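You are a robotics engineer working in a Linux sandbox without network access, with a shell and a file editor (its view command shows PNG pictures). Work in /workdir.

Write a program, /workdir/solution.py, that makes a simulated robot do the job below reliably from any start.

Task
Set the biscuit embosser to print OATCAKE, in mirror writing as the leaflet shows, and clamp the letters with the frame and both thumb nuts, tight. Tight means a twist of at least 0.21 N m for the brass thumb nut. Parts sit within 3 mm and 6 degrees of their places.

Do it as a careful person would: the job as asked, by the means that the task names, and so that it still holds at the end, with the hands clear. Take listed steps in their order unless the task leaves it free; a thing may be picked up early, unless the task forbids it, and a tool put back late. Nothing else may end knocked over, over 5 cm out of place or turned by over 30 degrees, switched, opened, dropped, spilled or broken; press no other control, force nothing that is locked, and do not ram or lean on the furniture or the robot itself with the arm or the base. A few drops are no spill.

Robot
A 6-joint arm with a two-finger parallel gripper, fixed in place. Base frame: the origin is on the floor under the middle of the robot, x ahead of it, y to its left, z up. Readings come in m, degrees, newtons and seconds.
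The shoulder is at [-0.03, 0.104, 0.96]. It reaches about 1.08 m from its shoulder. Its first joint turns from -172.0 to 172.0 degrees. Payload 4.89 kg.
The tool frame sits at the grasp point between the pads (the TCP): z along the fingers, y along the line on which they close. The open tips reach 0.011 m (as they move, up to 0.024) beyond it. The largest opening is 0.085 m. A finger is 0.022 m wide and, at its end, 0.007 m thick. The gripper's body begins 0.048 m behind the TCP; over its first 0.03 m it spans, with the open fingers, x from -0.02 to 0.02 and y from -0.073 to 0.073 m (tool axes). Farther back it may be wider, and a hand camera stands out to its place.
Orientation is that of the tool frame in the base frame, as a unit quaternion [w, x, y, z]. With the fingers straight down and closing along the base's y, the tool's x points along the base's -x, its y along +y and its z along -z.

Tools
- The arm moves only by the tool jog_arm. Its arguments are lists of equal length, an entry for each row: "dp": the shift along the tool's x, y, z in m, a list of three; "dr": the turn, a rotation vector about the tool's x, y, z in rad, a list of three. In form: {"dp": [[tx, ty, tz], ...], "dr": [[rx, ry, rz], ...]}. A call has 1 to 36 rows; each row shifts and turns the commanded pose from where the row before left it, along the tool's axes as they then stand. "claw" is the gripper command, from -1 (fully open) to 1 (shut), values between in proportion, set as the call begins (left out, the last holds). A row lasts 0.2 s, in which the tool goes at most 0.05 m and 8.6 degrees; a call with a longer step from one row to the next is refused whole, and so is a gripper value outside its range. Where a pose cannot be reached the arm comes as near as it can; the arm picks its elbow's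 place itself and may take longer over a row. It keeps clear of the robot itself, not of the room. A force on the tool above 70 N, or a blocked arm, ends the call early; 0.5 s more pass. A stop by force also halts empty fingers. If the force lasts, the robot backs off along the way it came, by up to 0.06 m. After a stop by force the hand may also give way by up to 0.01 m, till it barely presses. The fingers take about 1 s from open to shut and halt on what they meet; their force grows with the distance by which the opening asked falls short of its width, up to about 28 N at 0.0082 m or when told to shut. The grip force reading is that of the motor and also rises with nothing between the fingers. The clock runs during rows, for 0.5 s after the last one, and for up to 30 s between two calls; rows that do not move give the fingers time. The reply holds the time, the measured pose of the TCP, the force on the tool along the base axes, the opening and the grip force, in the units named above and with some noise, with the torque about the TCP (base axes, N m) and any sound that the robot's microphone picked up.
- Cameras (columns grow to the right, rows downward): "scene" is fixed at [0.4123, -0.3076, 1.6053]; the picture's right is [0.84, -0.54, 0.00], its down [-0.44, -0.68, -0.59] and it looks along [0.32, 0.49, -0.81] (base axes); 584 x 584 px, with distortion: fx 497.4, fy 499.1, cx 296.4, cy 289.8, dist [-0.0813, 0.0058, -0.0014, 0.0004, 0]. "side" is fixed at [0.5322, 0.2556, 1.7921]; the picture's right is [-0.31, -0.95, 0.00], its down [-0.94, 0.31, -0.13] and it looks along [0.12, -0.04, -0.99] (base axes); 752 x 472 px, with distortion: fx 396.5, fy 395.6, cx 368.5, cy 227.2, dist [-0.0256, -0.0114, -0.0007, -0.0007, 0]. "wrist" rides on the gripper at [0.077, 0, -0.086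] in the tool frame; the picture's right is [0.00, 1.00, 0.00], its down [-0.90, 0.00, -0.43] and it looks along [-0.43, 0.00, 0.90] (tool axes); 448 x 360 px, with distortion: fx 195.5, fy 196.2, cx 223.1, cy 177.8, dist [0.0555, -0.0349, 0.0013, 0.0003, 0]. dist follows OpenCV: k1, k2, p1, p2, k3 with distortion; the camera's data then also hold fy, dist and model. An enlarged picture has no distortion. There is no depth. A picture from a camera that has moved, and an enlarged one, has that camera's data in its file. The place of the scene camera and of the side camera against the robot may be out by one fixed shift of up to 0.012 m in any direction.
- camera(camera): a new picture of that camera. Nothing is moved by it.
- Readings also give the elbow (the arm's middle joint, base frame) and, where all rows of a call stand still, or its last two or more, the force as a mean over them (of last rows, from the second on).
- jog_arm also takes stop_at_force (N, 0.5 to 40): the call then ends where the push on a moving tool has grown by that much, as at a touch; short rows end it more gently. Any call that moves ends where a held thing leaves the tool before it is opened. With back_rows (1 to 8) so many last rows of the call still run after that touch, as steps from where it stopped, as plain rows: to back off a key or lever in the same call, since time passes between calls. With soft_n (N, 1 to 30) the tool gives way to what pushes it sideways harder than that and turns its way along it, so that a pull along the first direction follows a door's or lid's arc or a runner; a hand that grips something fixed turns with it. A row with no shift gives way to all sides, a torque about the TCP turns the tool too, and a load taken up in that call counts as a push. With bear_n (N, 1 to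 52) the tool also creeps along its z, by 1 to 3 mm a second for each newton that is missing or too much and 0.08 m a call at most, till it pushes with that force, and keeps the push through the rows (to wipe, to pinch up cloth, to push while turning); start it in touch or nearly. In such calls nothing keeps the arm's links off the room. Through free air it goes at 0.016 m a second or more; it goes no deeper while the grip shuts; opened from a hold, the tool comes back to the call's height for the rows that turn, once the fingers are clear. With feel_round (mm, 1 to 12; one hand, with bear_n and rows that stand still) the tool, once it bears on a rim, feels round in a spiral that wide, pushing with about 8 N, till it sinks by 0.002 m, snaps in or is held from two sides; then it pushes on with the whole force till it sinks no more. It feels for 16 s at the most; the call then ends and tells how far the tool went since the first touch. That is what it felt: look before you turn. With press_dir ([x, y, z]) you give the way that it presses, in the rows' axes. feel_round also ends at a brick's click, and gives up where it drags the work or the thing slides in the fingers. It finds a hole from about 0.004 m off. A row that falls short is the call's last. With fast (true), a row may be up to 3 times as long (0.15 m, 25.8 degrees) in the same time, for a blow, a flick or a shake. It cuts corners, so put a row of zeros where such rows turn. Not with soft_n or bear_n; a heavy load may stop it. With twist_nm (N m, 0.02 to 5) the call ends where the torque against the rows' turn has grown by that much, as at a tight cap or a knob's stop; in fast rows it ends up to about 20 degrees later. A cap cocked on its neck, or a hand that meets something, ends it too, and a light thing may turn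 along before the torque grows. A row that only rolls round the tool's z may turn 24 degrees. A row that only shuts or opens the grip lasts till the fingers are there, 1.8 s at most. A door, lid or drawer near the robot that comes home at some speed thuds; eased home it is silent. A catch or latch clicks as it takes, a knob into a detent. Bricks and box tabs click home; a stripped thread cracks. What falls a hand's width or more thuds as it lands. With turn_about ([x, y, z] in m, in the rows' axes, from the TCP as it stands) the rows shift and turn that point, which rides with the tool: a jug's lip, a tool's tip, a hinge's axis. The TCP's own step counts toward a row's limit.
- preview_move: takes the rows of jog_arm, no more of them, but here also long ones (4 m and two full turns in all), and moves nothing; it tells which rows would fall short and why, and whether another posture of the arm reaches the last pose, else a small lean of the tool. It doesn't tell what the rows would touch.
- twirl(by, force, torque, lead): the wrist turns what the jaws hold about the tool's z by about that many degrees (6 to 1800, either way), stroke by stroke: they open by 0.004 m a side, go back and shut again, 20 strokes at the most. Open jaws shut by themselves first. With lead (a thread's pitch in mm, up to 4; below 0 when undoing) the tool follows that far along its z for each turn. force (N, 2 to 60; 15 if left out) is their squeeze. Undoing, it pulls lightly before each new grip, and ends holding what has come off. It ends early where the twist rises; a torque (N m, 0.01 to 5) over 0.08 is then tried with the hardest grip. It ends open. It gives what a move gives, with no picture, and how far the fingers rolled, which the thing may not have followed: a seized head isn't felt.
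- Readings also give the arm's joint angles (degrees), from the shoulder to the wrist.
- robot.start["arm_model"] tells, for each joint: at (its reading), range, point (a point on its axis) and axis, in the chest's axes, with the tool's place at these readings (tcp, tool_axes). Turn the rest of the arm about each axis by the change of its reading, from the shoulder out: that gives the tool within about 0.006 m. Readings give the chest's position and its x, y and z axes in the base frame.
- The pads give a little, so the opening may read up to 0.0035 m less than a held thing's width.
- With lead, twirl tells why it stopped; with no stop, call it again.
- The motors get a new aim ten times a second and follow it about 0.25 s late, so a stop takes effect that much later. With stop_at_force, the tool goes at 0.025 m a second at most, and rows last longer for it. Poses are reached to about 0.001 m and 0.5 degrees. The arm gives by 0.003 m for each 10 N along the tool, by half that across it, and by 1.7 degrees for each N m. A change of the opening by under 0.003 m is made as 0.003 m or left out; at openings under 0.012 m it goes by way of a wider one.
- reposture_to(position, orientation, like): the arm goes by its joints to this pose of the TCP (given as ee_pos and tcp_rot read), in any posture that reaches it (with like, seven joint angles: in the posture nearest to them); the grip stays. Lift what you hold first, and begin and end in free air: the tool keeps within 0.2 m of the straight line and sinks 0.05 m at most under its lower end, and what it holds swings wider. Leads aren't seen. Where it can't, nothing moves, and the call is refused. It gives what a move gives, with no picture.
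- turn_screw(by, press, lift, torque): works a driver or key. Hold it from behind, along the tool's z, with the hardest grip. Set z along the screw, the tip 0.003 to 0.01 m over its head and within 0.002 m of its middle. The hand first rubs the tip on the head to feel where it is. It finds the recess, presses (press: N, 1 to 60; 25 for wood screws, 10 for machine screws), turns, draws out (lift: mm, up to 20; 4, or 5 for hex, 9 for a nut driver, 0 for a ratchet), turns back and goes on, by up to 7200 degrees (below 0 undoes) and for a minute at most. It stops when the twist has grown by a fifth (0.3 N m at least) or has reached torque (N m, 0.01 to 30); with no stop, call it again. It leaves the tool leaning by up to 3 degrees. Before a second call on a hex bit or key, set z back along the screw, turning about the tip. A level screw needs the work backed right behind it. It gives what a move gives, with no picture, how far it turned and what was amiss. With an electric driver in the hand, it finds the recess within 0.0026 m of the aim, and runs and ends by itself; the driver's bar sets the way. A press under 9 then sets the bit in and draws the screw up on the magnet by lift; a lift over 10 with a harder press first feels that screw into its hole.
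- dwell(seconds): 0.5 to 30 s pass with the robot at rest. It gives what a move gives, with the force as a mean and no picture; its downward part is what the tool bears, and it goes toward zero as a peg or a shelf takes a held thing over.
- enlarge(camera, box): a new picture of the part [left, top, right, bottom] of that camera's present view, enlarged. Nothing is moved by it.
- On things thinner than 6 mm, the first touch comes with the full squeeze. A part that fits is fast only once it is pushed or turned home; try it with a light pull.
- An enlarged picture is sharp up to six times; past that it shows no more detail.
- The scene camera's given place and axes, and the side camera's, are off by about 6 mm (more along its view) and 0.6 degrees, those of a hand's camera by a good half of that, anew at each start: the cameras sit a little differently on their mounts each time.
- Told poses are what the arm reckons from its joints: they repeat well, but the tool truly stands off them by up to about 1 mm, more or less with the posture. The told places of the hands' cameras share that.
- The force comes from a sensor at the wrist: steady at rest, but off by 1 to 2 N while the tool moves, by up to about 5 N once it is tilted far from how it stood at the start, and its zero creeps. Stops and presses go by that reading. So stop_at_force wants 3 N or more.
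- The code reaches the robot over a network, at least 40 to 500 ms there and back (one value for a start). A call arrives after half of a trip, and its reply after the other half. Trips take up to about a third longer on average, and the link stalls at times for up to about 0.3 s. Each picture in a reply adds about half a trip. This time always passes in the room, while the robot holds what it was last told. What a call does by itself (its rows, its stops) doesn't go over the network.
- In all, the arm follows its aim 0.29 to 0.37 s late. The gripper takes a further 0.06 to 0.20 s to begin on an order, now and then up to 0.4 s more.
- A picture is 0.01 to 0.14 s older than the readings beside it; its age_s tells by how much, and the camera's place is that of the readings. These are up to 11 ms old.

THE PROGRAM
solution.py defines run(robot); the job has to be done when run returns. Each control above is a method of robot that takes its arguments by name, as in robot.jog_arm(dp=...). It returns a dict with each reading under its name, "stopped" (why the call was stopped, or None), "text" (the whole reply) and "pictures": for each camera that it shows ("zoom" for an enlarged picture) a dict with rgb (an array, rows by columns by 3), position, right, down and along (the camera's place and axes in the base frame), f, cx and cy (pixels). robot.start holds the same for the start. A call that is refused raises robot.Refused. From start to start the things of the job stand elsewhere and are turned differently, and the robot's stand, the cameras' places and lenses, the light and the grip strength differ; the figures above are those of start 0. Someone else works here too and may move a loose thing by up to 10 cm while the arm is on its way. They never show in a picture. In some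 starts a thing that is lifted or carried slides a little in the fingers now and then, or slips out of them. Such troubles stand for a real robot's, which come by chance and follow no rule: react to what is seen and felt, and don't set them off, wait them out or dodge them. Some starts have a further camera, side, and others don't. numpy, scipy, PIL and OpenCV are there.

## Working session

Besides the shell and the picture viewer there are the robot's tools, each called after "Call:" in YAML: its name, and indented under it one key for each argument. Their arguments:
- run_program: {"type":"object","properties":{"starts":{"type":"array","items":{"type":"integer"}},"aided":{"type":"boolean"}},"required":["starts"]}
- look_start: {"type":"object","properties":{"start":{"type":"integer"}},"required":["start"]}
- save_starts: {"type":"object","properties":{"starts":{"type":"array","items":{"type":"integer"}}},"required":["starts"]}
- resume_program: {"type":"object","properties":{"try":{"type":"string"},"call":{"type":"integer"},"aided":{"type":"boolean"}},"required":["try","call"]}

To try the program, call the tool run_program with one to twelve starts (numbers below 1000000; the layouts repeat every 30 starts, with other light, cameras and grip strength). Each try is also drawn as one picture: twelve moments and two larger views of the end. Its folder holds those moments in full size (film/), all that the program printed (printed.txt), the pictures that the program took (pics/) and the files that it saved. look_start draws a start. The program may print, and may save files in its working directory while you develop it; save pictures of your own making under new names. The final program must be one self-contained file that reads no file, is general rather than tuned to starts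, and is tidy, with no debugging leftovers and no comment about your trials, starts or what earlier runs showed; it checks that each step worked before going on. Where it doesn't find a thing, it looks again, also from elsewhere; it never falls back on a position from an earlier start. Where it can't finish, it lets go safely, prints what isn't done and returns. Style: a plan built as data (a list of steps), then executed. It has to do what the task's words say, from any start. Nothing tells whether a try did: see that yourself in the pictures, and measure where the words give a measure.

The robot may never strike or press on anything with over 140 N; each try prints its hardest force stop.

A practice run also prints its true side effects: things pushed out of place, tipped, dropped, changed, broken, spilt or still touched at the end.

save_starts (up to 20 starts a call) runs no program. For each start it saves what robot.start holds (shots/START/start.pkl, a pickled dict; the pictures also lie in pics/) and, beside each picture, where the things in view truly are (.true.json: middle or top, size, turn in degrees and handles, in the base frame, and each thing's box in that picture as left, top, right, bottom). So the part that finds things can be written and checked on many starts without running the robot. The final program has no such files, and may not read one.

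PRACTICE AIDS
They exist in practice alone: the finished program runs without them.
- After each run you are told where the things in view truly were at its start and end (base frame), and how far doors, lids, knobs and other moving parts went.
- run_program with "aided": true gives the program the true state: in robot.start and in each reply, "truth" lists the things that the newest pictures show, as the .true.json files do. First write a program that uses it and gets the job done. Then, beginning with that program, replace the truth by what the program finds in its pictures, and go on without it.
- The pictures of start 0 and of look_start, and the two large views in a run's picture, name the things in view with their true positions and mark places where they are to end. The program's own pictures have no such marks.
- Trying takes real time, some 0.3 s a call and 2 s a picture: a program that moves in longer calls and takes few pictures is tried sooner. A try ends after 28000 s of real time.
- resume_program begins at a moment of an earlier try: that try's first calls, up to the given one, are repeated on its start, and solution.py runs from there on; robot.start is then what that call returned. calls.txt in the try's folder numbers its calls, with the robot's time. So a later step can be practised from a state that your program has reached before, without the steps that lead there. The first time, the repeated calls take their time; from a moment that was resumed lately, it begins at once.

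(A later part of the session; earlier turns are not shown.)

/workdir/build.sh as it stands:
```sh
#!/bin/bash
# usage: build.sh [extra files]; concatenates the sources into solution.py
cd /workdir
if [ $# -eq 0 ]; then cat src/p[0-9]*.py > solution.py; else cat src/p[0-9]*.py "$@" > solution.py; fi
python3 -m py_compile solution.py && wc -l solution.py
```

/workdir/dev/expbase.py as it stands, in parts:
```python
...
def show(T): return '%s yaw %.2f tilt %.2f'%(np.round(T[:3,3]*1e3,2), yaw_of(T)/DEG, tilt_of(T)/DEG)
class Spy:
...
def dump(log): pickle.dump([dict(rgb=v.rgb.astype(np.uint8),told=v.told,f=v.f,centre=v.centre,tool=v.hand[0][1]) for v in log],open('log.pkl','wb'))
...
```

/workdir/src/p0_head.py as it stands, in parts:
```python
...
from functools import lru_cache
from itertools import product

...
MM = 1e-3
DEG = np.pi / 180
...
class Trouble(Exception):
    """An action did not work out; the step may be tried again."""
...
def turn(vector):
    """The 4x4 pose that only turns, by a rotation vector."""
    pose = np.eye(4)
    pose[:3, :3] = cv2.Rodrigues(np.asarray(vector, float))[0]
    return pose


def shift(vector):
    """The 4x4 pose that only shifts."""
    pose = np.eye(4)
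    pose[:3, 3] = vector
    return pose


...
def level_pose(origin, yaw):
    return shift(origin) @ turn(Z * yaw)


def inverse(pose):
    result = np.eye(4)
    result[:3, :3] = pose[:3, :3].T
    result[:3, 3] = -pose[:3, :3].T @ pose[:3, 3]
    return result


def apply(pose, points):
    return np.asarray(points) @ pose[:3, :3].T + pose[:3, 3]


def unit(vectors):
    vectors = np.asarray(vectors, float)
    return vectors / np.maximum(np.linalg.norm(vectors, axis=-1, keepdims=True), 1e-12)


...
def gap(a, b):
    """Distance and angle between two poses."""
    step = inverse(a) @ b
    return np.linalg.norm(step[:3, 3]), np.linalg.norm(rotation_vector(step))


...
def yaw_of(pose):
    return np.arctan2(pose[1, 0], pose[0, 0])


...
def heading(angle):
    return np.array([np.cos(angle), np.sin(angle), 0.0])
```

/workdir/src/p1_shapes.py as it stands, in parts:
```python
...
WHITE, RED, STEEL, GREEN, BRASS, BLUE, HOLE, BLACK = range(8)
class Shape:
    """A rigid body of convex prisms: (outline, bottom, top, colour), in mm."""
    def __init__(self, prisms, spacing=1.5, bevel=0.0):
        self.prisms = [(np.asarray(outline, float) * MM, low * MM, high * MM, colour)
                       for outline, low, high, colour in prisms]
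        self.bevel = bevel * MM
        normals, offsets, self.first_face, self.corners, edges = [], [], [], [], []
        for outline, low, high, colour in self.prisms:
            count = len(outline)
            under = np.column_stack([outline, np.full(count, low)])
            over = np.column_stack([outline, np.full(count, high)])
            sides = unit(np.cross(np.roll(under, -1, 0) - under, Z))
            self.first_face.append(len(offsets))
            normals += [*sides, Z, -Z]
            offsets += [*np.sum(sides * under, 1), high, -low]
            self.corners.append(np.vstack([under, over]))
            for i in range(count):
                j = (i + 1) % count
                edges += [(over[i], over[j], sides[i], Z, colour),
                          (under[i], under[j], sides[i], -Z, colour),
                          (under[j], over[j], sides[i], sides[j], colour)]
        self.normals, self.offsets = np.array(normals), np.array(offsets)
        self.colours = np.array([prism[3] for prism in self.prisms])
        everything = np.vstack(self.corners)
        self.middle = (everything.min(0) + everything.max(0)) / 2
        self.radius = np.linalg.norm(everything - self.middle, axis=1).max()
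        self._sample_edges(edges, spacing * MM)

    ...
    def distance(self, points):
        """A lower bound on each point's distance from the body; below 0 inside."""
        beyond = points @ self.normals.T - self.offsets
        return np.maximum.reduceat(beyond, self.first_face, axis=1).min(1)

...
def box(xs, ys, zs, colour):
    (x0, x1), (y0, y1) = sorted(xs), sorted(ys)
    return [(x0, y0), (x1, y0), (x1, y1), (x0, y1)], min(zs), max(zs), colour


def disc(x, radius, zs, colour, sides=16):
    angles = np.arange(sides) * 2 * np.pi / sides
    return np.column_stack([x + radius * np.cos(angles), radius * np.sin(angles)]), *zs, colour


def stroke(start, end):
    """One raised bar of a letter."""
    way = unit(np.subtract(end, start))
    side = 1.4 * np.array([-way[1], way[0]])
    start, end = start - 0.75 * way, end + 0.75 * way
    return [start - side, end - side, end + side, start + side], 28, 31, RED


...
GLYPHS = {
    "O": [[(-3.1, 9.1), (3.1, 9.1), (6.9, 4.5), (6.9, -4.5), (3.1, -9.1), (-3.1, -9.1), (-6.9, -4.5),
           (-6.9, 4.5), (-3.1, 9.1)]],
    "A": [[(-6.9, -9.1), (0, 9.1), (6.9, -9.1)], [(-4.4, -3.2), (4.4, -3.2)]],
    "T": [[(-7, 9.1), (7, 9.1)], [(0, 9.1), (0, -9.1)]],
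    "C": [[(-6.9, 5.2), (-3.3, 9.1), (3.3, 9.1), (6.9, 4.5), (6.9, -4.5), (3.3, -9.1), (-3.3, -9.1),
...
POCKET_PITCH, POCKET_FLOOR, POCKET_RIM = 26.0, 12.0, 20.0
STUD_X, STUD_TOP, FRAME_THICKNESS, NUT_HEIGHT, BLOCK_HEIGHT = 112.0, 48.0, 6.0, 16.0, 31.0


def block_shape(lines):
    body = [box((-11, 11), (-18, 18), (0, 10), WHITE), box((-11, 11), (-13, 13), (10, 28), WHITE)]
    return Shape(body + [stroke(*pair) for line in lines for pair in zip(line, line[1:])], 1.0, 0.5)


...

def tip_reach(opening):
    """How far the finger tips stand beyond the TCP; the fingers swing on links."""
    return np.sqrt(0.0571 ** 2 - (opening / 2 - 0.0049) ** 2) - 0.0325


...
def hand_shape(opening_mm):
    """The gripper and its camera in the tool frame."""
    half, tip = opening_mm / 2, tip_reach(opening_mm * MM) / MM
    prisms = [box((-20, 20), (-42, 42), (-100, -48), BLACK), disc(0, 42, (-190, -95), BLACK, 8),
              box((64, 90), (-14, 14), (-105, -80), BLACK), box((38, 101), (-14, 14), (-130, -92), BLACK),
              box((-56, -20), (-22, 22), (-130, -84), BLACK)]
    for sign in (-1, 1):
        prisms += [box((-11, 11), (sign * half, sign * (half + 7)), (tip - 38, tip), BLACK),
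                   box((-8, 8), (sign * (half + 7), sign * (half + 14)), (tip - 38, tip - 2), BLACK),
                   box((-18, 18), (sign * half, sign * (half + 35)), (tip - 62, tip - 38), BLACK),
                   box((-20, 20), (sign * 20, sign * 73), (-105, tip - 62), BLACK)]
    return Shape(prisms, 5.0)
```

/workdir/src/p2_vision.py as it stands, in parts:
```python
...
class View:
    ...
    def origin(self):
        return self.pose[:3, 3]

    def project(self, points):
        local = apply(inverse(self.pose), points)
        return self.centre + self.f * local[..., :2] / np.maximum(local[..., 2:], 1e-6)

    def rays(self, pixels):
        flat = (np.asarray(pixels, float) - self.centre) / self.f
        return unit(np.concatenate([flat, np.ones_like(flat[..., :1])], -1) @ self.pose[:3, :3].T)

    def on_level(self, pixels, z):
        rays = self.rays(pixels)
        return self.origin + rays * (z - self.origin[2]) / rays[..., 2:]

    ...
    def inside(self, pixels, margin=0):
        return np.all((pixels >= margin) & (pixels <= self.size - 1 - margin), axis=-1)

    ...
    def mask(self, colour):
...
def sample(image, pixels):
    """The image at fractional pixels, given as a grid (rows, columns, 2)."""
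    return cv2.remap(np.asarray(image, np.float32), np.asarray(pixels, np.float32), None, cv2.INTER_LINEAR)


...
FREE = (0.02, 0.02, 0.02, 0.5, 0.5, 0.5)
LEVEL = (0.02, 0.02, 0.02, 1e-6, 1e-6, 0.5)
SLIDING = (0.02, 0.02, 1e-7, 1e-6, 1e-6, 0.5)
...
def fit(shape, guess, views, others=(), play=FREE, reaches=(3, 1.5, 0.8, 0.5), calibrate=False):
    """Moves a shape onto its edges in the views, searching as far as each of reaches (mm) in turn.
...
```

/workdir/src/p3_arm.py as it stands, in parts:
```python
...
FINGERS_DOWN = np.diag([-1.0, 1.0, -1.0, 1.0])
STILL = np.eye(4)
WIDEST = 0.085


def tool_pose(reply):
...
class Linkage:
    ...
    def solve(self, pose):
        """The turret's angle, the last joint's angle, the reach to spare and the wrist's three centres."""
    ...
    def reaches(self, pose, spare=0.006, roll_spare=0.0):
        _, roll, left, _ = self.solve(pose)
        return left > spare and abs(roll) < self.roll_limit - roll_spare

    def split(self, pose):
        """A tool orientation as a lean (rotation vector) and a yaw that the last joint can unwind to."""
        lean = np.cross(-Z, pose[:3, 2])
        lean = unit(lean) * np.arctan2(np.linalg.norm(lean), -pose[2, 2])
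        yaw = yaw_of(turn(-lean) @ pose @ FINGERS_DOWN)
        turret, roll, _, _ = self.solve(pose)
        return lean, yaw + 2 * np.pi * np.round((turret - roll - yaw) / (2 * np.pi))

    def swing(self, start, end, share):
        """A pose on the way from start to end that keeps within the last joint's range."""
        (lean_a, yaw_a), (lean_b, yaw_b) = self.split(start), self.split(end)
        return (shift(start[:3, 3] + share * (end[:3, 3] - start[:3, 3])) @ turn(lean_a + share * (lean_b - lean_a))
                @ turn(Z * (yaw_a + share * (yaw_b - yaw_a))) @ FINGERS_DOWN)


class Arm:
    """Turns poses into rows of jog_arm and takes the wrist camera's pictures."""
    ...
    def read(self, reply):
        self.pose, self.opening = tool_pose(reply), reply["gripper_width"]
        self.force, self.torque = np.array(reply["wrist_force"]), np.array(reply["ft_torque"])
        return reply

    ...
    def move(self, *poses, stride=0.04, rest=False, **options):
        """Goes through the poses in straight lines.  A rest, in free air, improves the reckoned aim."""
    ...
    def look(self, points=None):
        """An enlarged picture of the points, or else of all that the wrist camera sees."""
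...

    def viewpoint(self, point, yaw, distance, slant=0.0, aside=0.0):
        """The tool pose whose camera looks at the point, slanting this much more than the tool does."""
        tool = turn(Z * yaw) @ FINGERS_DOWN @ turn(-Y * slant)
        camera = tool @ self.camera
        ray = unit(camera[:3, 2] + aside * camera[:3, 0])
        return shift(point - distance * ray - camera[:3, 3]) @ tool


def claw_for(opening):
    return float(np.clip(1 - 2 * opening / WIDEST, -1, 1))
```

Call:
resume_program:
  try: "009_start6"
  call: 37
  aided: true

```text
start 6: the program ran to its end; ended at 206 s after 93 calls; force stops 0; side effects: ws type0 is still touched; picture: runs/012_start6/film.png
truly, at the start (base frame, m): embosser bed middle [0.801, 0.175, 0.774], turned -89.0 degrees; letter o block middle [0.874, 0.294, 0.766], turned -57.0 degrees; letter a block middle [0.774, -0.166, 0.766], turned 112.0 degrees; letter t block middle [0.88, 0.46, 0.765], turned 111.0 degrees; letter c block middle [0.871, 0.12, 0.766], turned -3.0 degrees; letter a block middle [0.655, -0.029, 0.766], turned 23.0 degrees; letter k block middle [0.543, 0.216, 0.755], turned 100.0 degrees; letter e block middle [0.693, -0.161, 0.766], turned -65.0 degrees; clamp frame middle [0.625, 0.2, 0.767], turned -90.0 degrees; brass thumb nut middle [0.53, 0.311, 0.748], turned -19.0 degrees; brass thumb nut middle [0.57, -0.073, 0.758], turned -147.0 degrees; letter l block middle [0.715, 0.0, 0.766], turned -81.0 degrees; raspberry pot middle [0.525, -0.477, 0.763], turned -90.0 degrees; plum pot middle [0.6, -0.477, 0.763], turned -90.0 degrees; gooseberry pot middle [0.45, -0.477, 0.763], turned -90.0 degrees; apricot pot middle [0.675, -0.477, 0.763], turned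 -90.0 degrees
truly, at the end (base frame, m): embosser bed middle [0.801, 0.175, 0.774], turned -89.0 degrees; letter o block middle [0.803, 0.15, 0.792], turned -89.0 degrees; letter a block middle [0.774, -0.166, 0.766], turned 112.0 degrees; letter t block middle [0.88, 0.46, 0.765], turned 111.0 degrees; letter c block middle [0.871, 0.12, 0.766], turned -3.0 degrees; letter a block middle [0.655, -0.029, 0.766], turned 23.0 degrees; letter k block middle [0.543, 0.216, 0.755], turned 100.0 degrees; letter e block middle [0.693, -0.161, 0.766], turned -65.0 degrees; clamp frame middle [0.625, 0.2, 0.767], turned -90.0 degrees; brass thumb nut middle [0.53, 0.311, 0.748], turned -19.0 degrees; brass thumb nut middle [0.57, -0.073, 0.758], turned -147.0 degrees; blue prep board middle [0.735, 0.2, 0.752], turned -90.0 degrees; letter l block middle [0.715, 0.0, 0.766], turned -81.0 degrees; embosser leaflet middle [1.008, 0.2, 0.873], turned -90.0 degrees; letter r block middle [0.805, 0.47, 0.766], turned -94.0 degrees
-1.8) before [-0.46 -2.16 -0.13] after [-0.03 -1.17 -0.29] [1.3 0.1 0.2]
in hand [ 0.08  0.02  0.02 -0.09  0.06  0.04] 0.5646272002106925
bed [-0.22 -0.06 -0.   -0.   -0.    0.18] 0.8415681399162254
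   #82 jog_arm {'dp': 3} | t185 p [802.  147.8 810.9] yaw -88.8 F [0.05, 0.42, -0.87] T [-0.06, -0.04, 0.02] w 0.026 44.8 
   #83 jog_arm {'dp': 8, 'stop_at_force': 4} | t186 p [801.9 147.8 807.4] yaw -88.8 F [1.0, -0.1, -0.1] T [0.02, 0.13, 0.02] w 0.026 45.0 stopped in row 4: the force on the tool changed by as much as was asked; the commanded pose now lies on the row's line, as far along as the tool got
   #84 jog_arm {'dp': 3, 'bear_n': 5, 'feel_round': 4} | t191 p [801.9 149.5 799.5] yaw -89.4 F [0.02, 0.61, 3.17] T [-0.02, 0.02, 0.01] w 0.026 44.7 the tool went since the first touch: [0.0, 0.0018, -0.0078] ; stopped in row 3: it sank and bears again, or is held from two sides; the commanded pose is now the measured one
    feel [ 1.   -0.75 -0.07] [-0.4  0.6  0.2]
   #85 jog_arm {'dp': 4} | t192 p [802.1 149.5 814. ] yaw -89.4 F [-0.24, 0.29, -0.74] T [-0.05, -0.03, -0.01] w 0.026 45.4 
   #86 jog_arm {'dp': 3} | t194 p [802.3 151.  813.8] yaw -88.9 F [-0.26, 0.24, -0.62] T [-0.01, -0.04, 0.0] w 0.026 45.0 
in hand [ 0.04 -0.41  0.1   0.03  0.02 -0.13] 0.5531255389766719
bed [ 0.15 -0.16 -0.    0.   -0.   -0.13] 0.888857883851383
   #88 jog_arm {'dp': 3} | t195 p [804.7 152.7 810.8] yaw -88.9 F [0.35, -0.33, -0.41] T [0.06, 0.08, 0.01] w 0.026 44.7 
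   #89 jog_arm {'dp': 8, 'stop_at_force': 4} | t197 p [804.9 152.9 807.2] yaw -88.9 F [0.1, 0.1, 0.0] T [0.0, 0.01, 0.0] w 0.026 45.1 stopped in row 4: the force on the tool changed by as much as was asked; the commanded pose now lies on the row's line, as far along as the tool got
   #90 jog_arm {'dp': 3, 'bear_n': 5, 'feel_round': 4} | t203 p [801.6 150.5 799.3] yaw -88.1 F [-0.1, -0.64, 3.7] T [0.05, 0.02, 0.02] w 0.026 44.6 the tool went since the first touch: [-0.003, -0.0024, -0.008] ; stopped in row 3: it sank and bears again, or is held from two sides; the commanded pose is now the measured one
    feel [ 0.39 -1.06 -0.17] [-0.1 -0.5 -0.1]
   #91 jog_arm {'dp': 4} | t205 p [801.9 150.2 814.1] yaw -88.2 F [-0.05, 0.58, -0.89] T [-0.09, 0.0, 0.0] w 0.026 44.4 
   #92 jog_arm {'dp': 3} | t206 p [802.3 150.8 814.1] yaw -89.2 F [0.07, 0.18, -0.47] T [-0.04, 0.01, 0.01] w 0.026 44.6 
in hand [-0.2   0.35 -0.07 -0.02 -0.01 -0.06] 0.5487113134307392
bed [-0.04  0.04 -0.    0.   -0.   -0.01] 0.8980033971711079
```

```bash
cd /workdir; cat runs/012_start6/printed.txt | grep -v "changed by as much" | cut -c1-330
```

```text
in hand [ 0.42 -0.16 -0.17 -0.01 -0.09  0.05] 0.5107244775742955
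bed [-0.27  0.09 -0.    0.   -0.   -0.01] 0.9057888111985507
in hand [-0.23 -0.25 -0.19  0.01 -0.05  0.05] 0.5496688675825029
bed [-0.08 -0.16 -0.    0.   -0.   -0.03] 0.9045356140533775
(0, 0) before [ 0.38  0.02 -0.18] after [ 0.47 -0.69  6.37] [ 0.7  0.3 -1.2]
    bear [ 0.37 -0.49 -0.13] [-3.6 -0.4 11.2]
(0.6, 0) before [ 0.17 -0.27  0.31] after [ 0.51 -0.54 -0.03] [-0.7 -0.1  0.6]
(-0.6, 0) before [-0.98 -0.31  0.15] after [-0.28 -0.22  7.07] [ 0.1 -0.4  0.7]
    bear [-0.04 -0.68  1.47] [-2.  -1.4 -0.7]
(0, 0.6) before [ 0.12  0.18 -0.01] after [-0.03 -0.37 -0.03] [-0.1  0.3  0.1]
(0, -0.6) before [ 0.34 -0.12 -0.01] after [ 0.38 -0.17  0.17] [ 0.1 -0.3  0.7]
(1.2, 0) before [ 1.12 -0.14 -0.01] after [ 0.86 -0.59  6.27] [-0.4  0.1 -0.9]
    bear [ 0.97 -0.2  -0.03] [-4.3  0.8 11. ]
in hand [ 0.03 -0.11 -0.13 -0.01 -0.06  0.02] 0.5438950243730155
bed [ 0.07 -0.01 -0.    0.   -0.    0.14] 0.8588355697728396
(-1.2, 0) before [-0.82  0.02 -0.14] after [-0.32 -0.09  7.24] [ 0.  -0.5  0.6]
    bear [-0.11 -0.19  6.85] [-3.8 -4.  10.2]
in hand [0.3  0.13 0.03 0.01 0.05 0.01] 0.5537038863273613
bed [ 0.15  0.22 -0.    0.   -0.   -0.13] 0.8777671664355693
(0, 1.2) before [-0.34  1.48 -0.  ] after [-0.28  1.94  7.77] [ 0.6 -0.3  1.1]
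    bear [-0.28  2.24  7.57] [-2.  -0.6  8.5]
in hand [-0.2   0.18  0.08 -0.01  0.09 -0.09] 0.5122680145819624
bed [-0.2  -0.17 -0.    0.   -0.    0.  ] 0.9033819279535804
(0, -1.2) before [ 0.02 -1.48 -0.09] after [ 0.48 -0.74 -0.24] [-1.9 -0.1  7.5]
in hand [-0.19 -0.33 -0.22  0.04 -0.06 -0.04] 0.5099326305542075
bed [-0.2  -0.11 -0.    0.   -0.    0.25] 0.7735828909118131
(1.8, 0) before [2.14 0.14 0.11] after [1.34 0.46 7.23] [-0.8  0.3  0.1]
    bear [0.94 0.37 6.73] [-6.2  1.9 10.4]
in hand [ 0.35  0.14  0.05 -0.06  0.03  0.09] 0.5403853132795841
bed [ 0.16  0.18 -0.    0.   -0.   -0.19] 0.8968387539574463
(-1.8, 0) before [-1.57 -0.15  0.22] after [-1.52  0.    7.98] [0.  0.6 0.7]
    bear [-1.57  0.26  7.88] [-1.9  0.1 10. ]
in hand [-0.23  0.12  0.   -0.    0.05 -0.  ] 0.5243757876404778
bed [-0.05  0.08 -0.    0.   -0.   -0.08] 0.8732346570992231
(0, 1.8) before [-0.02  1.3  -0.18] after [0.09 2.01 7.69] [ 0.4 -0.1  0. ]
    bear [0.04 2.37 7.49] [-2.1 -0.4  9.3]
in hand [ 0.03 -0.01 -0.08 -0.01 -0.03  0.06] 0.5515695392603192
bed [ 0.19  0.16 -0.    0.   -0.   -0.  ] 0.8870139485436745
(0, -1.8) before [-0.46 -2.16 -0.13] after [-0.03 -1.17 -0.29] [1.3 0.1 0.2]
in hand [ 0.08  0.02  0.02 -0.09  0.06  0.04] 0.5646272002106925
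bed [-0.22 -0.06 -0.   -0.   -0.    0.18] 0.8415681399162254
   #82 jog_arm {'dp': 3} | t185 p [802.  147.8 810.9] yaw -88.8 F [0.05, 0.42, -0.87] T [-0.06, -0.04, 0.02] w 0.026 44.8 
   #84 jog_arm {'dp': 3, 'bear_n': 5, 'feel_round': 4} | t191 p [801.9 149.5 799.5] yaw -89.4 F [0.02, 0.61, 3.17] T [-0.02, 0.02, 0.01] w 0.026 44.7 the tool went since the first touch: [0.0, 0.0018, -0.0078] ; stopped in row 3: it sank and bears again, or is held from two sides; the commanded pose is now the measured one
    feel [ 1.   -0.75 -0.07] [-0.4  0.6  0.2]
   #85 jog_arm {'dp': 4} | t192 p [802.1 149.5 814. ] yaw -89.4 F [-0.24, 0.29, -0.74] T [-0.05, -0.03, -0.01] w 0.026 45.4 
   #86 jog_arm {'dp': 3} | t194 p [802.3 151.  813.8] yaw -88.9 F [-0.26, 0.24, -0.62] T [-0.01, -0.04, 0.0] w 0.026 45.0 
in hand [ 0.04 -0.41  0.1   0.03  0.02 -0.13] 0.5531255389766719
bed [ 0.15 -0.16 -0.    0.   -0.   -0.13] 0.888857883851383
   #88 jog_arm {'dp': 3} | t195 p [804.7 152.7 810.8] yaw -88.9 F [0.35, -0.33, -0.41] T [0.06, 0.08, 0.01] w 0.026 44.7 
   #90 jog_arm {'dp': 3, 'bear_n': 5, 'feel_round': 4} | t203 p [801.6 150.5 799.3] yaw -88.1 F [-0.1, -0.64, 3.7] T [0.05, 0.02, 0.02] w 0.026 44.6 the tool went since the first touch: [-0.003, -0.0024, -0.008] ; stopped in row 3: it sank and bears again, or is held from two sides; the commanded pose is now the measured one
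    feel [ 0.39 -1.06 -0.17] [-0.1 -0.5 -0.1]
   #91 jog_arm {'dp': 4} | t205 p [801.9 150.2 814.1] yaw -88.2 F [-0.05, 0.58, -0.89] T [-0.09, 0.0, 0.0] w 0.026 44.4 
   #92 jog_arm {'dp': 3} | t206 p [802.3 150.8 814.1] yaw -89.2 F [0.07, 0.18, -0.47] T [-0.04, 0.01, 0.01] w 0.026 44.6 
in hand [-0.2   0.35 -0.07 -0.02 -0.01 -0.06] 0.5487113134307392
bed [-0.04  0.04 -0.    0.   -0.   -0.01] 0.8980033971711079
```

```bash
cd /workdir; python3 - <<'E'
s=open('src/p1_shapes.py').read()
a=s.index('def block_shape'); b=s.index('def tip_reach')
new='''def block_prisms(lines):
    body = [box((-11, 11), (-18, 18), (0, FOOT_HEIGHT), WHITE), box((-11, 11), (-13, 13), (FOOT_HEIGHT, 28), WHITE)]
    return body + [stroke(*pair) for line in lines for pair in zip(line, line[1:])]


def bed_prisms():
    walls = POCKET_FLOOR, POCKET_RIM
    prisms = [box((-130, 130), (-30, 30), (0, POCKET_FLOOR), STEEL)]
    for sign in (-1, 1):
        prisms += [box((-130, 130), (sign * 18.8, sign * 30), walls, STEEL),
                   box((sign * 89.6, sign * 130), (-18.8, 18.8), walls, STEEL),
                   disc(sign * STUD_X, 4, (POCKET_RIM, STUD_TOP), STEEL)]
    for x in (np.arange(6) - 2.5) * POCKET_PITCH:
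        prisms.append(box((x - 1.4, x + 1.4), (-18.8, 18.8), walls, STEEL))
    return prisms


def frame_prisms():
    prisms = []
    for sign in (-1, 1):
        prisms += [box((-92, 92), (sign * 14, sign * 26), (0, FRAME_THICKNESS), GREEN),
                   box((sign * 92, sign * 128), (-26, 26), (0, FRAME_THICKNESS), GREEN),
                   disc(sign * STUD_X, 5, (FRAME_THICKNESS, FRAME_THICKNESS + 0.02), HOLE)]
    return prisms


SHAPES = {letter: Shape(block_prisms(lines), 1.0, 0.5) for letter, lines in GLYPHS.items()}
SHAPES.update(
    blank=Shape(block_prisms([]), 1.0, 0.5),
    bed=Shape(bed_prisms(), 2.0, 0.5),
    frame=Shape(frame_prisms(), 2.0, 0.3),
    nut=Shape([disc(0, 15.08, (5, NUT_HEIGHT), BRASS, 12), disc(0, 8, (0, 5), BRASS),
               disc(0, 4.3, (NUT_HEIGHT, NUT_HEIGHT + 0.02), HOLE), disc(0, 4.3, (-0.02, 0), HOLE)], 1.0),
    stud=Shape([disc(0, 4, (-18, 0), STEEL)], 1.0, 0.8),
    lump=Shape([disc(0, 24, (0, 34), WHITE, 8)], 5.0),
    rests=Shape([box((x - 6, x + 6), (-36, 36), (-14, 0), BLUE) for x in (-100, 100)], 4.0),
    board=Shape([box((-BOARD[0], BOARD[0]), (-BOARD[1], BOARD[1]), (-BOARD[2], 0), BLUE)], 8.0, 2.0),
    table=Shape([box((-900, 900), (-600, 600), (-100, -BOARD[2]), WHITE),
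                 box((-900, -560), (-600, 600), (-100, 90), WHITE),
                 box((560, 900), (-600, 600), (-100, 90), WHITE)], 200.0),
    leaflet=Shape([box((-250, 250), (0, 120), (-20, 345), WHITE)], 20.0))


@dataclass(eq=False)
class Thing:
    """A body and its pose in the base frame.  Every part's origin is under its middle."""
    kind: str
    pose: np.ndarray
    seat: np.ndarray = None    # its pose on the bed, once it is fitted
    twist: float = 0.0         # how tight a nut has been turned, in N m

    @property
    def shape(self):
        return SHAPES[self.kind]

    @property
    def body(self):
        return self.shape, self.pose

    @property
    def middle(self):
        return apply(self.pose, self.shape.middle)

    @property
    def corners(self):
        return apply(self.pose, self.shape.corners)


'''
s=s[:a]+new+s[b:]
s=s.replace('''STUD_X, STUD_TOP, FRAME_THICKNESS, NUT_HEIGHT, BLOCK_HEIGHT = 112.0, 48.0, 6.0, 16.0, 31.0
''','''STUD_X, STUD_TOP = 112.0, 48.0
FOOT_HEIGHT, BLOCK_HEIGHT, FRAME_THICKNESS, NUT_HEIGHT = 10.0, 31.0, 6.0, 16.0
BOARD = 390.0, 170.0, 10.0    # half length, half width, thickness
''')
s=s.replace('''        self.prisms = [(np.asarray(outline, float) * MM, low * MM, high * MM, colour)
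                       for outline, low, high, colour in prisms]
        self.bevel = bevel * MM
        normals, offsets, self.first_face, self.corners, edges = [], [], [], [], []
        for outline, low, high, colour in self.prisms:
            count = len(outline)
''','''        self.prisms, self.bevel = prisms, bevel * MM
        normals, offsets, self.first_face, corners, edges = [], [], [], [], []
        for outline, low, high, colour in prisms:
            outline, low, high, count = np.asarray(outline, float) * MM, low * MM, high * MM, len(outline)
''').replace('''            self.corners.append(np.vstack([under, over]))
''','''            corners += [*under, *over]
''').replace('''        self.normals, self.offsets = np.array(normals), np.array(offsets)
        self.colours = np.array([prism[3] for prism in self.prisms])
        everything = np.vstack(self.corners)
        self.middle = (everything.min(0) + everything.max(0)) / 2
        self.radius = np.linalg.norm(everything - self.middle, axis=1).max()
''','''        self.normals, self.offsets, self.corners = np.array(normals), np.array(offsets), np.array(corners)
        self.colours = np.array([prism[3] for prism in prisms])
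        self.middle = (self.corners.min(0) + self.corners.max(0)) / 2
        self.radius = np.linalg.norm(self.corners - self.middle, axis=1).max()
''').replace("(tip - 38, tip - 2), BLACK)","(tip - 38, tip - 4), BLACK)")
open('src/p1_shapes.py','w').write(s)

s=open('src/p3_arm.py').read()
a=s.index('    def viewpoint'); b=s.index('def claw_for')
s=s[:a]+'''    def viewpoint(self, point, ray, distance, yaw):
        """The tool pose from which the camera sees the point along the ray, clear of the fingers."""
        tool = turn(Z * yaw) @ FINGERS_DOWN
        sight = tool[:3, :3] @ [-np.sin(SIGHT), 0, np.cos(SIGHT)]
        tool = turn(unit(np.cross(sight, ray)) * np.arccos(np.clip(sight @ ray, -1, 1))) @ tool
        return shift(point - distance * ray - (tool @ self.camera)[:3, 3]) @ tool


'''+s[b:]
s=s.replace("WIDEST = 0.085\n","WIDEST = 0.085\nSIGHT = 12 * DEG    # from the tool's axis to the middle of the camera's free view\n")
s=s.replace('''    def split(self, pose):''','''    def outward(self, point):
        return unit((point - self.shoulder) * (1, 1, 0))

    def split(self, pose):''')
open('src/p3_arm.py','w').write(s)
E
cat > src/p4_find.py <<'E'
# ---------------------------------------------------------------- finding things

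def patches(mask, least, bridge=0):
    """The pixels (column, row) of each patch of the mask, largest first; small gaps are bridged."""
    grown = cv2.dilate(mask.astype(np.uint8), np.ones((2 * bridge + 1,) * 2, np.uint8))
    labels = cv2.connectedComponents(grown)[1] * mask
    sizes = np.bincount(labels.ravel())[1:]
    return [np.argwhere(labels == i + 1)[:, ::-1] for i in np.argsort(-sizes) if sizes[i] >= least]


def oblong(points):
    """Pose, length and width of the least rectangle round level points; its x points to the right."""
    middle, sides, angle = cv2.minAreaRect(np.float32(points[:, :2] / MM))
    yaw = angle * DEG + (np.pi / 2 if sides[1] > sides[0] else 0)
    return level_pose([middle[0] * MM, middle[1] * MM, points[0, 2]], yaw % np.pi - np.pi), max(sides), min(sides)


def find_board(view):
    """The board's known size tells its height."""
    for pixels in patches(view.mask(BLUE), 1500):
        if not view.inside(pixels, 2).all():
            continue
        _, length, width = oblong(view.on_level(pixels, view.origin[2] - 1))
        if abs(width / length * BOARD[0] / BOARD[1] - 1) < 0.15:
            guess = oblong(view.on_level(pixels, view.origin[2] - 2 * BOARD[0] / length))[0]
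            pose, score = fit(SHAPES["board"], guess, [view], play=LEVEL, reaches=(12, 6, 3))
            if score > 0.4:
                return pose
    return None


def find_frame(view, board):
    green = np.argwhere(view.mask(GREEN))[:, ::-1]
    near = np.zeros(view.rgb.shape[:2], bool)
    local = apply(inverse(board), view.on_level(green, board[2, 3])) / MM
    near[tuple(green[(abs(local[:, 0]) < BOARD[0] + 100) & (abs(local[:, 1] + 60) < BOARD[1] + 60)].T[::-1])] = True
    for pixels in patches(near, 100, 2):
        guess, length, width = oblong(view.on_level(pixels, board[2, 3] + 0.02))
        if abs(length - 256) < 30 and width < 80:
            return guess @ shift(-Z * FRAME_THICKNESS * MM)
    return None


def find_bed(view, board):
    """The bed is where a bar of its size covers most of what is neither board nor frame."""
    side, cell = 440, 2 * MM
    steps = (np.arange(side) - side / 2) * cell
    grid = np.stack([*np.meshgrid(steps, steps), np.full((side, side), POCKET_RIM * MM)], -1)
    other = ~(view.mask(BLUE) | view.mask(GREEN))
    best = 0.5, None
    for angle in np.arange(-90, 90, 2) * DEG:
        points = apply(turn(Z * angle), grid)
        cover = sample(other, view.project(apply(board, points)))
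        cover[(abs(points[..., :2]) > np.multiply(BOARD[:2], MM) - 8 * MM).any(-1)] = 0
        merit = 2 * cv2.blur(cover, (130, 30)) - 1.25 * cv2.blur(cover, (140, 42))
        if merit.max() > best[0]:
            best = merit.max(), board @ level_pose(points.reshape(-1, 3)[merit.argmax()] * (1, 1, 0), angle)
    return best[1]


def fit_thing(kind, guess, views, others, play, reaches=(3, 1.5, 0.8, 0.5)):
    """As fit(), but a nut's flats may stand at any angle."""
    phases = (0, 10, 20) if kind == "nut" else (0,)
    return max((fit(SHAPES[kind], guess @ turn(Z * phase * DEG), views, others, play, reaches) for phase in phases),
               key=lambda result: result[1])


def orientations(tilts, spins):
    """Rotations whose z axes spread evenly over the tilts, each spun about its z (all in degrees)."""
    poses = [turn(heading(side) * tilt * DEG) for tilt in tilts
             for side in np.linspace(0, 2 * np.pi, max(1, round(22 * np.sin(tilt * DEG))), endpoint=False)]
    return np.array([pose @ turn(Z * spin * DEG) for pose in poses for spin in spins])


def into_outlines(corners, rotations, sightings, ground=None):
    """Shifts each rotation of the corners so that their hull fills the sighted patches (view, pixels).

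    Returns the poses and their misfits.  With a ground, the origins lie on that level.
    """
    normals, offsets = [], []
    for (view, pixels), angle in product(sightings, np.arange(12) * np.pi / 6):
        way = heading(angle)[:2]
        extreme = pixels[(pixels @ way).argmax()] + 0.5 * way
        normals.append(unit(np.cross(*view.rays([extreme + (-way[1], way[0]), extreme]))))
        offsets.append(normals[-1] @ view.origin)
    normals = np.array(normals)
    room = offsets - (normals @ rotations[:, :3, :3] @ corners.T).max(2)
    poses = rotations.copy()
    if ground is None:
        poses[:, :3, 3] = room @ np.linalg.pinv(normals).T
    else:
        poses[:, :2, 3] = (room - ground * normals[:, 2]) @ np.linalg.pinv(normals[:, :2]).T
        poses[:, 2, 3] = ground
    return poses, np.abs(room - poses[:, :3, 3] @ normals.T).mean(1)


def likeness(letter, poses, sightings):
    """For each pose, how well the letter's strokes agree with the red in the views."""
    face = np.array(list(product(np.linspace(-9, 9, 13), np.linspace(-12, 12, 17), [29.5]))) * MM
    ink = (SHAPES[letter].distance(face) < 0.3 * MM).astype(float)
    points = face @ np.swapaxes(poses[:, :3, :3], 1, 2) + poses[:, None, :3, 3]
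    total = 0
    for view, _ in sightings:
        red = sample(view.mask(RED), view.project(points))
        facing = np.sum(unit(view.origin - poses[:, :3, 3]) * poses[:, :3, 2], 1) > 0.15
        total += facing * (red @ (ink - ink.mean())) / (red.std(1) + 0.05) / (ink.std() * len(ink))
    return total / len(sightings)


def guesses_for(colour, sightings, ground):
    """The likeliest (kind, pose) for patches of a colour: upright on the ground, or else in any pose."""
    tilts = [0] if ground is not None else range(0, 181, 15)
    if colour == RED:
        rotations = orientations([tilt for tilt in tilts if tilt < 130], range(0, 360, 10))
        sightings, ranked = sorted(sightings, key=lambda sighting: -len(sighting[1]))[:2], []
        for letter in GLYPHS:
            poses = into_outlines(SHAPES[letter].corners[16:], rotations, sightings, ground)[0]
            merit = likeness(letter, poses, sightings)
            ranked += [(merit[i], letter, poses[i]) for i in np.argsort(-merit)[:1 if len(tilts) == 1 else 3]]
        return [entry[1:] for entry in sorted(ranked, key=lambda entry: -entry[0])[:3 if len(tilts) == 1 else 8]]
    kind, spins = ("nut", [0]) if colour == BRASS else ("blank", range(0, 180, 15))
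    subsets = [sightings] if len(sightings) < 3 else combinations(sightings, len(sightings) - 1)
    guesses = []
    for subset in subsets:
        poses, misfit = into_outlines(SHAPES[kind].corners, orientations(tilts, spins), subset, ground)
        guesses += [(misfit[i], kind, poses[i]) for i in np.argsort(misfit)[:3]]
    return [entry[1:] for entry in sorted(guesses, key=lambda entry: entry[0])[:6]]


def identify(colour, sightings, views, others, ground=None):
    """The thing that best explains the sighted patches, and its score."""
    play = FREE if ground is None else SLIDING
    results = [(kind, *fit_thing(kind, guess, views, others, play))
               for kind, guess in guesses_for(colour, sightings, ground)]
    kind, pose, score = max(results, key=lambda result: result[2])
    return Thing(kind, pose), score


E
cat > src/p5_bench.py <<'E'
# ---------------------------------------------------------------- the bench and what is in the way

CRUISE = 0.062    # above the board, clear of the studs and the nuts on them


def separation(a, b, enough=0.02):
    """The distance between two bodies (shape, pose), as far as it is under enough."""
    least = enough
    for (shape, pose), (other, other_pose) in ((a, b), (b, a)):
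        points = apply(inverse(other_pose) @ pose, shape.edge_points)
        points = points[((points > other.corners.min(0) - enough) & (points < other.corners.max(0) + enough)).all(1)]
        if len(points):
            least = min(least, other.distance(points).min())
    return least


def lowest(bodies):
    return min(apply(pose, shape.corners)[:, 2].min() for shape, pose in bodies)


def square(point, half):
    return point + np.array(list(product((-half, half), (-half, half), [0])))


class Bench:
    """The board, the things on and round it, and the room that they leave."""

    def __init__(self, board, linkage):
        self.board, self.linkage = Thing("board", board), linkage
        self.things, self.rests = [], []

    @property
    def level(self):
        return self.board.pose[2, 3]

    @property
    def fixtures(self):
        """The leaflet leans back from the board's far edge."""
        leaflet = self.board.pose @ shift(Y * BOARD[1] * MM) @ turn(-X * 37 * DEG)
        return [self.board, Thing("table", self.board.pose), Thing("leaflet", leaflet), *self.rests]

    def one(self, kind):
        return next((thing for thing in self.things if thing.kind == kind), None)

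    def fitted(self):
        return [thing for thing in self.things if thing.seat is not None]

    def at_seat(self, seat):
        return next((thing for thing in self.fitted() if gap(thing.seat, seat)[0] < 0.01), None)

    def bodies(self, *left_out):
        return [thing.body for thing in self.things if thing not in left_out]

    def put_bed(self, pose):
        self.one("bed").pose = pose
        for thing in self.fitted():
            thing.pose = pose @ thing.seat

    def inset(self, points):
        """How far inside the board's edge the points lie."""
        return (np.multiply(BOARD[:2], MM) - abs(apply(inverse(self.board.pose), points)[..., :2])).min(-1)

    def ground_at(self, point):
        return self.level - (BOARD[2] * MM if self.inset(point) < 0 else 0)

    def room(self, body, *left_out):
        """The body's distance from the nearest thing or fixture."""
        middle = apply(body[1], body[0].middle)
        return min((separation(body, other.body) for other in self.things + self.fixtures if other not in left_out
                    and np.linalg.norm(other.middle - middle) < body[0].radius + other.shape.radius + 0.02),
                   default=0.02)

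    def hand_room(self, tool, opening, *left_out):
        """As room(), for the hand; nothing where the arm cannot reach or its wrist would be in the way."""
        if not self.linkage.reaches(tool):
            return -1.0
        wrist = self.linkage.solve(tool)[3]
        if wrist[:, 2].min() < self.level + 0.10 or any(
                other.shape.distance(apply(inverse(other.pose), wrist)).min() < 0.085 for other in self.fixtures):
            return -1.0
        return self.room((hand_shape(round(opening / MM)), tool), *left_out)


E
cat > src/p6_eyes.py <<'E'
# ---------------------------------------------------------------- getting about and looking

# Where the camera looks for the board, in the base frame: the point, the slant and the distance.
LOOKOUTS = [((0.80, 0.15, 0.75), 24, 0.62), ((0.75, -0.2, 0.75), 20, 0.7), ((0.65, 0.45, 0.75), 20, 0.7),
            ((0.55, 0.1, 0.75), 8, 0.75)]
# Views of one spot: the bearing from straight out and the slant in degrees, and the distance.
ROUND = [(-135, 42, 0.2), (-45, 42, 0.2), (45, 42, 0.2), (135, 42, 0.2)]
CALIBRATION = [(0, 5, 0.28), (-100, 28, 0.17), (0, 52, 0.18), (0, -8, 0.17), (100, 28, 0.17)]


class Scout:
    """Moves the arm about above the bench and keeps the bench up to date."""

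    def __init__(self, robot):
        self.arm = Arm(robot)
        self.linkage = self.arm.linkage
        self.bench = None
        self.held, self.hold = None, None    # the thing in the fingers and its pose in the tool frame

    def load(self, tool):
        """The bodies that move with the tool."""
        hand = [(hand_shape(round(self.arm.opening / MM)), tool)]
        return hand + ([(self.held.shape, tool @ self.hold)] if self.held else [])

    def lifted(self, tool):
        if self.bench is None:
            return tool
        return shift(Z * max(0, self.bench.level + CRUISE - lowest(self.load(tool)))) @ tool

    def passable(self, tool):
        if self.bench is None:
            return self.linkage.reaches(tool)
        return self.bench.hand_room(tool, self.arm.opening, self.held) > 4 * MM

    def route(self, goal):
        """Poses that lead up, across and down to the goal; they bow towards the robot where they must."""
        start = self.arm.aim
        turned = np.abs(np.subtract(self.linkage.split(start)[1], self.linkage.split(goal)[1]))
        count = int(max(gap(start, goal)[0] / 0.038, max(gap(start, goal)[1], turned) / (7.4 * DEG))) + 1
        inward = -self.linkage.outward((start[:3, 3] + goal[:3, 3]) / 2)
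        for bow in (0, 0.03, 0.07, 0.15):
            way = [self.lifted(shift(bow * np.sin(np.pi * share) * (inward + 0.4 * Z))
                               @ self.linkage.swing(start, goal, share)) for share in np.linspace(0, 1, count + 1)]
            if all(self.passable(pose) for pose in way[1:-1]):
                return [pose for pose, before in zip(way + [goal], [start] + way) if sum(gap(pose, before)) > 1e-4]
        raise Trouble("there is no free way for the arm")

    def travel(self, goal, opening=None):
        grip = {} if opening is None else {"claw": claw_for(opening)}
        stopped = self.arm.move(*self.route(goal), stride=0.048, rest=True, **grip)
        if stopped:
            raise Trouble(f"the arm was stopped on its way ({stopped})")
        if self.held:
            self.held.pose = self.arm.pose @ self.hold

    def view_of(self, point, half, bearing, slant, distance, yaw=None):
        """Pictures a square round the point from about that bearing and slant, or from nearer the robot."""
        outward = self.linkage.outward(point)
        bearing = np.arctan2(outward[1], outward[0]) + bearing * DEG
        ray = heading(bearing) * np.sin(slant * DEG) - Z * np.cos(slant * DEG)
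        for lean, back in product((0, 0.15, 0.3, 0.5, 0.8, 1.2), (0, 0.03, 0.06)):
            tool = self.arm.viewpoint(point, unit(ray + lean * outward), distance + back,
                                      bearing if yaw is None else yaw)
            if self.linkage.reaches(tool, 0.02) and self.passable(tool) and np.allclose(self.lifted(tool), tool):
                self.travel(tool, None if self.held else WIDEST)
                return self.arm.look(square(point, half))
        return None

    def views_of(self, point, half, stations):
        """Pictures of the point from the stations, in the order that turns the hand least."""
        if self.linkage.solve(self.arm.aim)[1] < 0:
            stations = sorted(stations, key=lambda station: -station[0])
        views = [self.view_of(point, half, *station) for station in stations]
        return [view for view in views if view]


E
sed -i 's/from itertools import product/from itertools import combinations, product/' src/p0_head.py
cat > dev/exp5.py <<'E'
def run(robot):
    truth=robot.start['truth']
    robot=Spy(robot); sc=Scout(robot); arm=sc.arm; log=[]
    def keep(v,tag):
        if v is None: print('no view',tag); return
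        log.append(dict(tag=tag,rgb=np.clip(v.rgb+.5,0,255).astype(np.uint8),told=v.told,f=v.f,centre=v.centre,tool=v.hand[0][1],opening=round(arm.opening/MM)))
    P,slant,dist=LOOKOUTS[0]
    v=sc.view_of(np.array(P),0.5,0,slant,dist,0); keep(v,'lookout')
    b=find_board(v); print('board',b is not None and show(b))
    tf=[t for t in truth if t['name']=='clamp frame'][0]
    if b is None: b=level_pose([tf['centre'][0]+0.11,tf['centre'][1],0.75],-np.pi/2)
    sc.bench=Bench(b,arm.linkage)
    f=find_frame(v,b); print('frame',f is not None and show(f),tf['centre'])
    bed=find_bed(v,b); print('bed',bed is not None and show(bed),[ (t['centre'],t['yaw']) for t in truth if 'bed' in t['name']])
    if f is None: f=level_pose([*tf['centre'][:2],0.764],-np.pi/2)
    P=apply(f,[0.095,0,0.006])
    for st in CALIBRATION: keep(sc.view_of(P,0.05,*st),'cal')
    tb=[t for t in truth if 'bed' in t['name']][0]; bed=level_pose([*tb['centre'][:2],0.75],(tb['yaw']%180-180)*DEG)
    for x,bear in ((-0.06,60),(0.06,-60)): keep(sc.view_of(apply(bed,[x,0,0.02]),0.075,bear,30,0.2),'bed')
    for y,xs in ((-0.19,(0.375,0.125,-0.125,-0.375)),(0.05,(-0.375,-0.125,0.125,0.375))):
        for x in xs: keep(sc.view_of(apply(b,[x,y,0.01]),0.14,0,5,0.37,yaw_of(b)+np.pi/2),'tile')
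    for t in truth:
        if t.get('tilt',0)>3 and ('letter' in t['name'] or 'nut' in t['name']):
            print(t)
            for v in sc.views_of(np.array([*t['centre'][:2],0.76])+[0.004,-0.005,0],0.04,ROUND): keep(v,'round %s %s'%(t['name'],t['centre']))
    pickle.dump(dict(log=log,truth=truth),open('log.pkl','wb'))
E
./build.sh dev/expbase.py dev/exp5.py
```

```text
1011 solution.py
```

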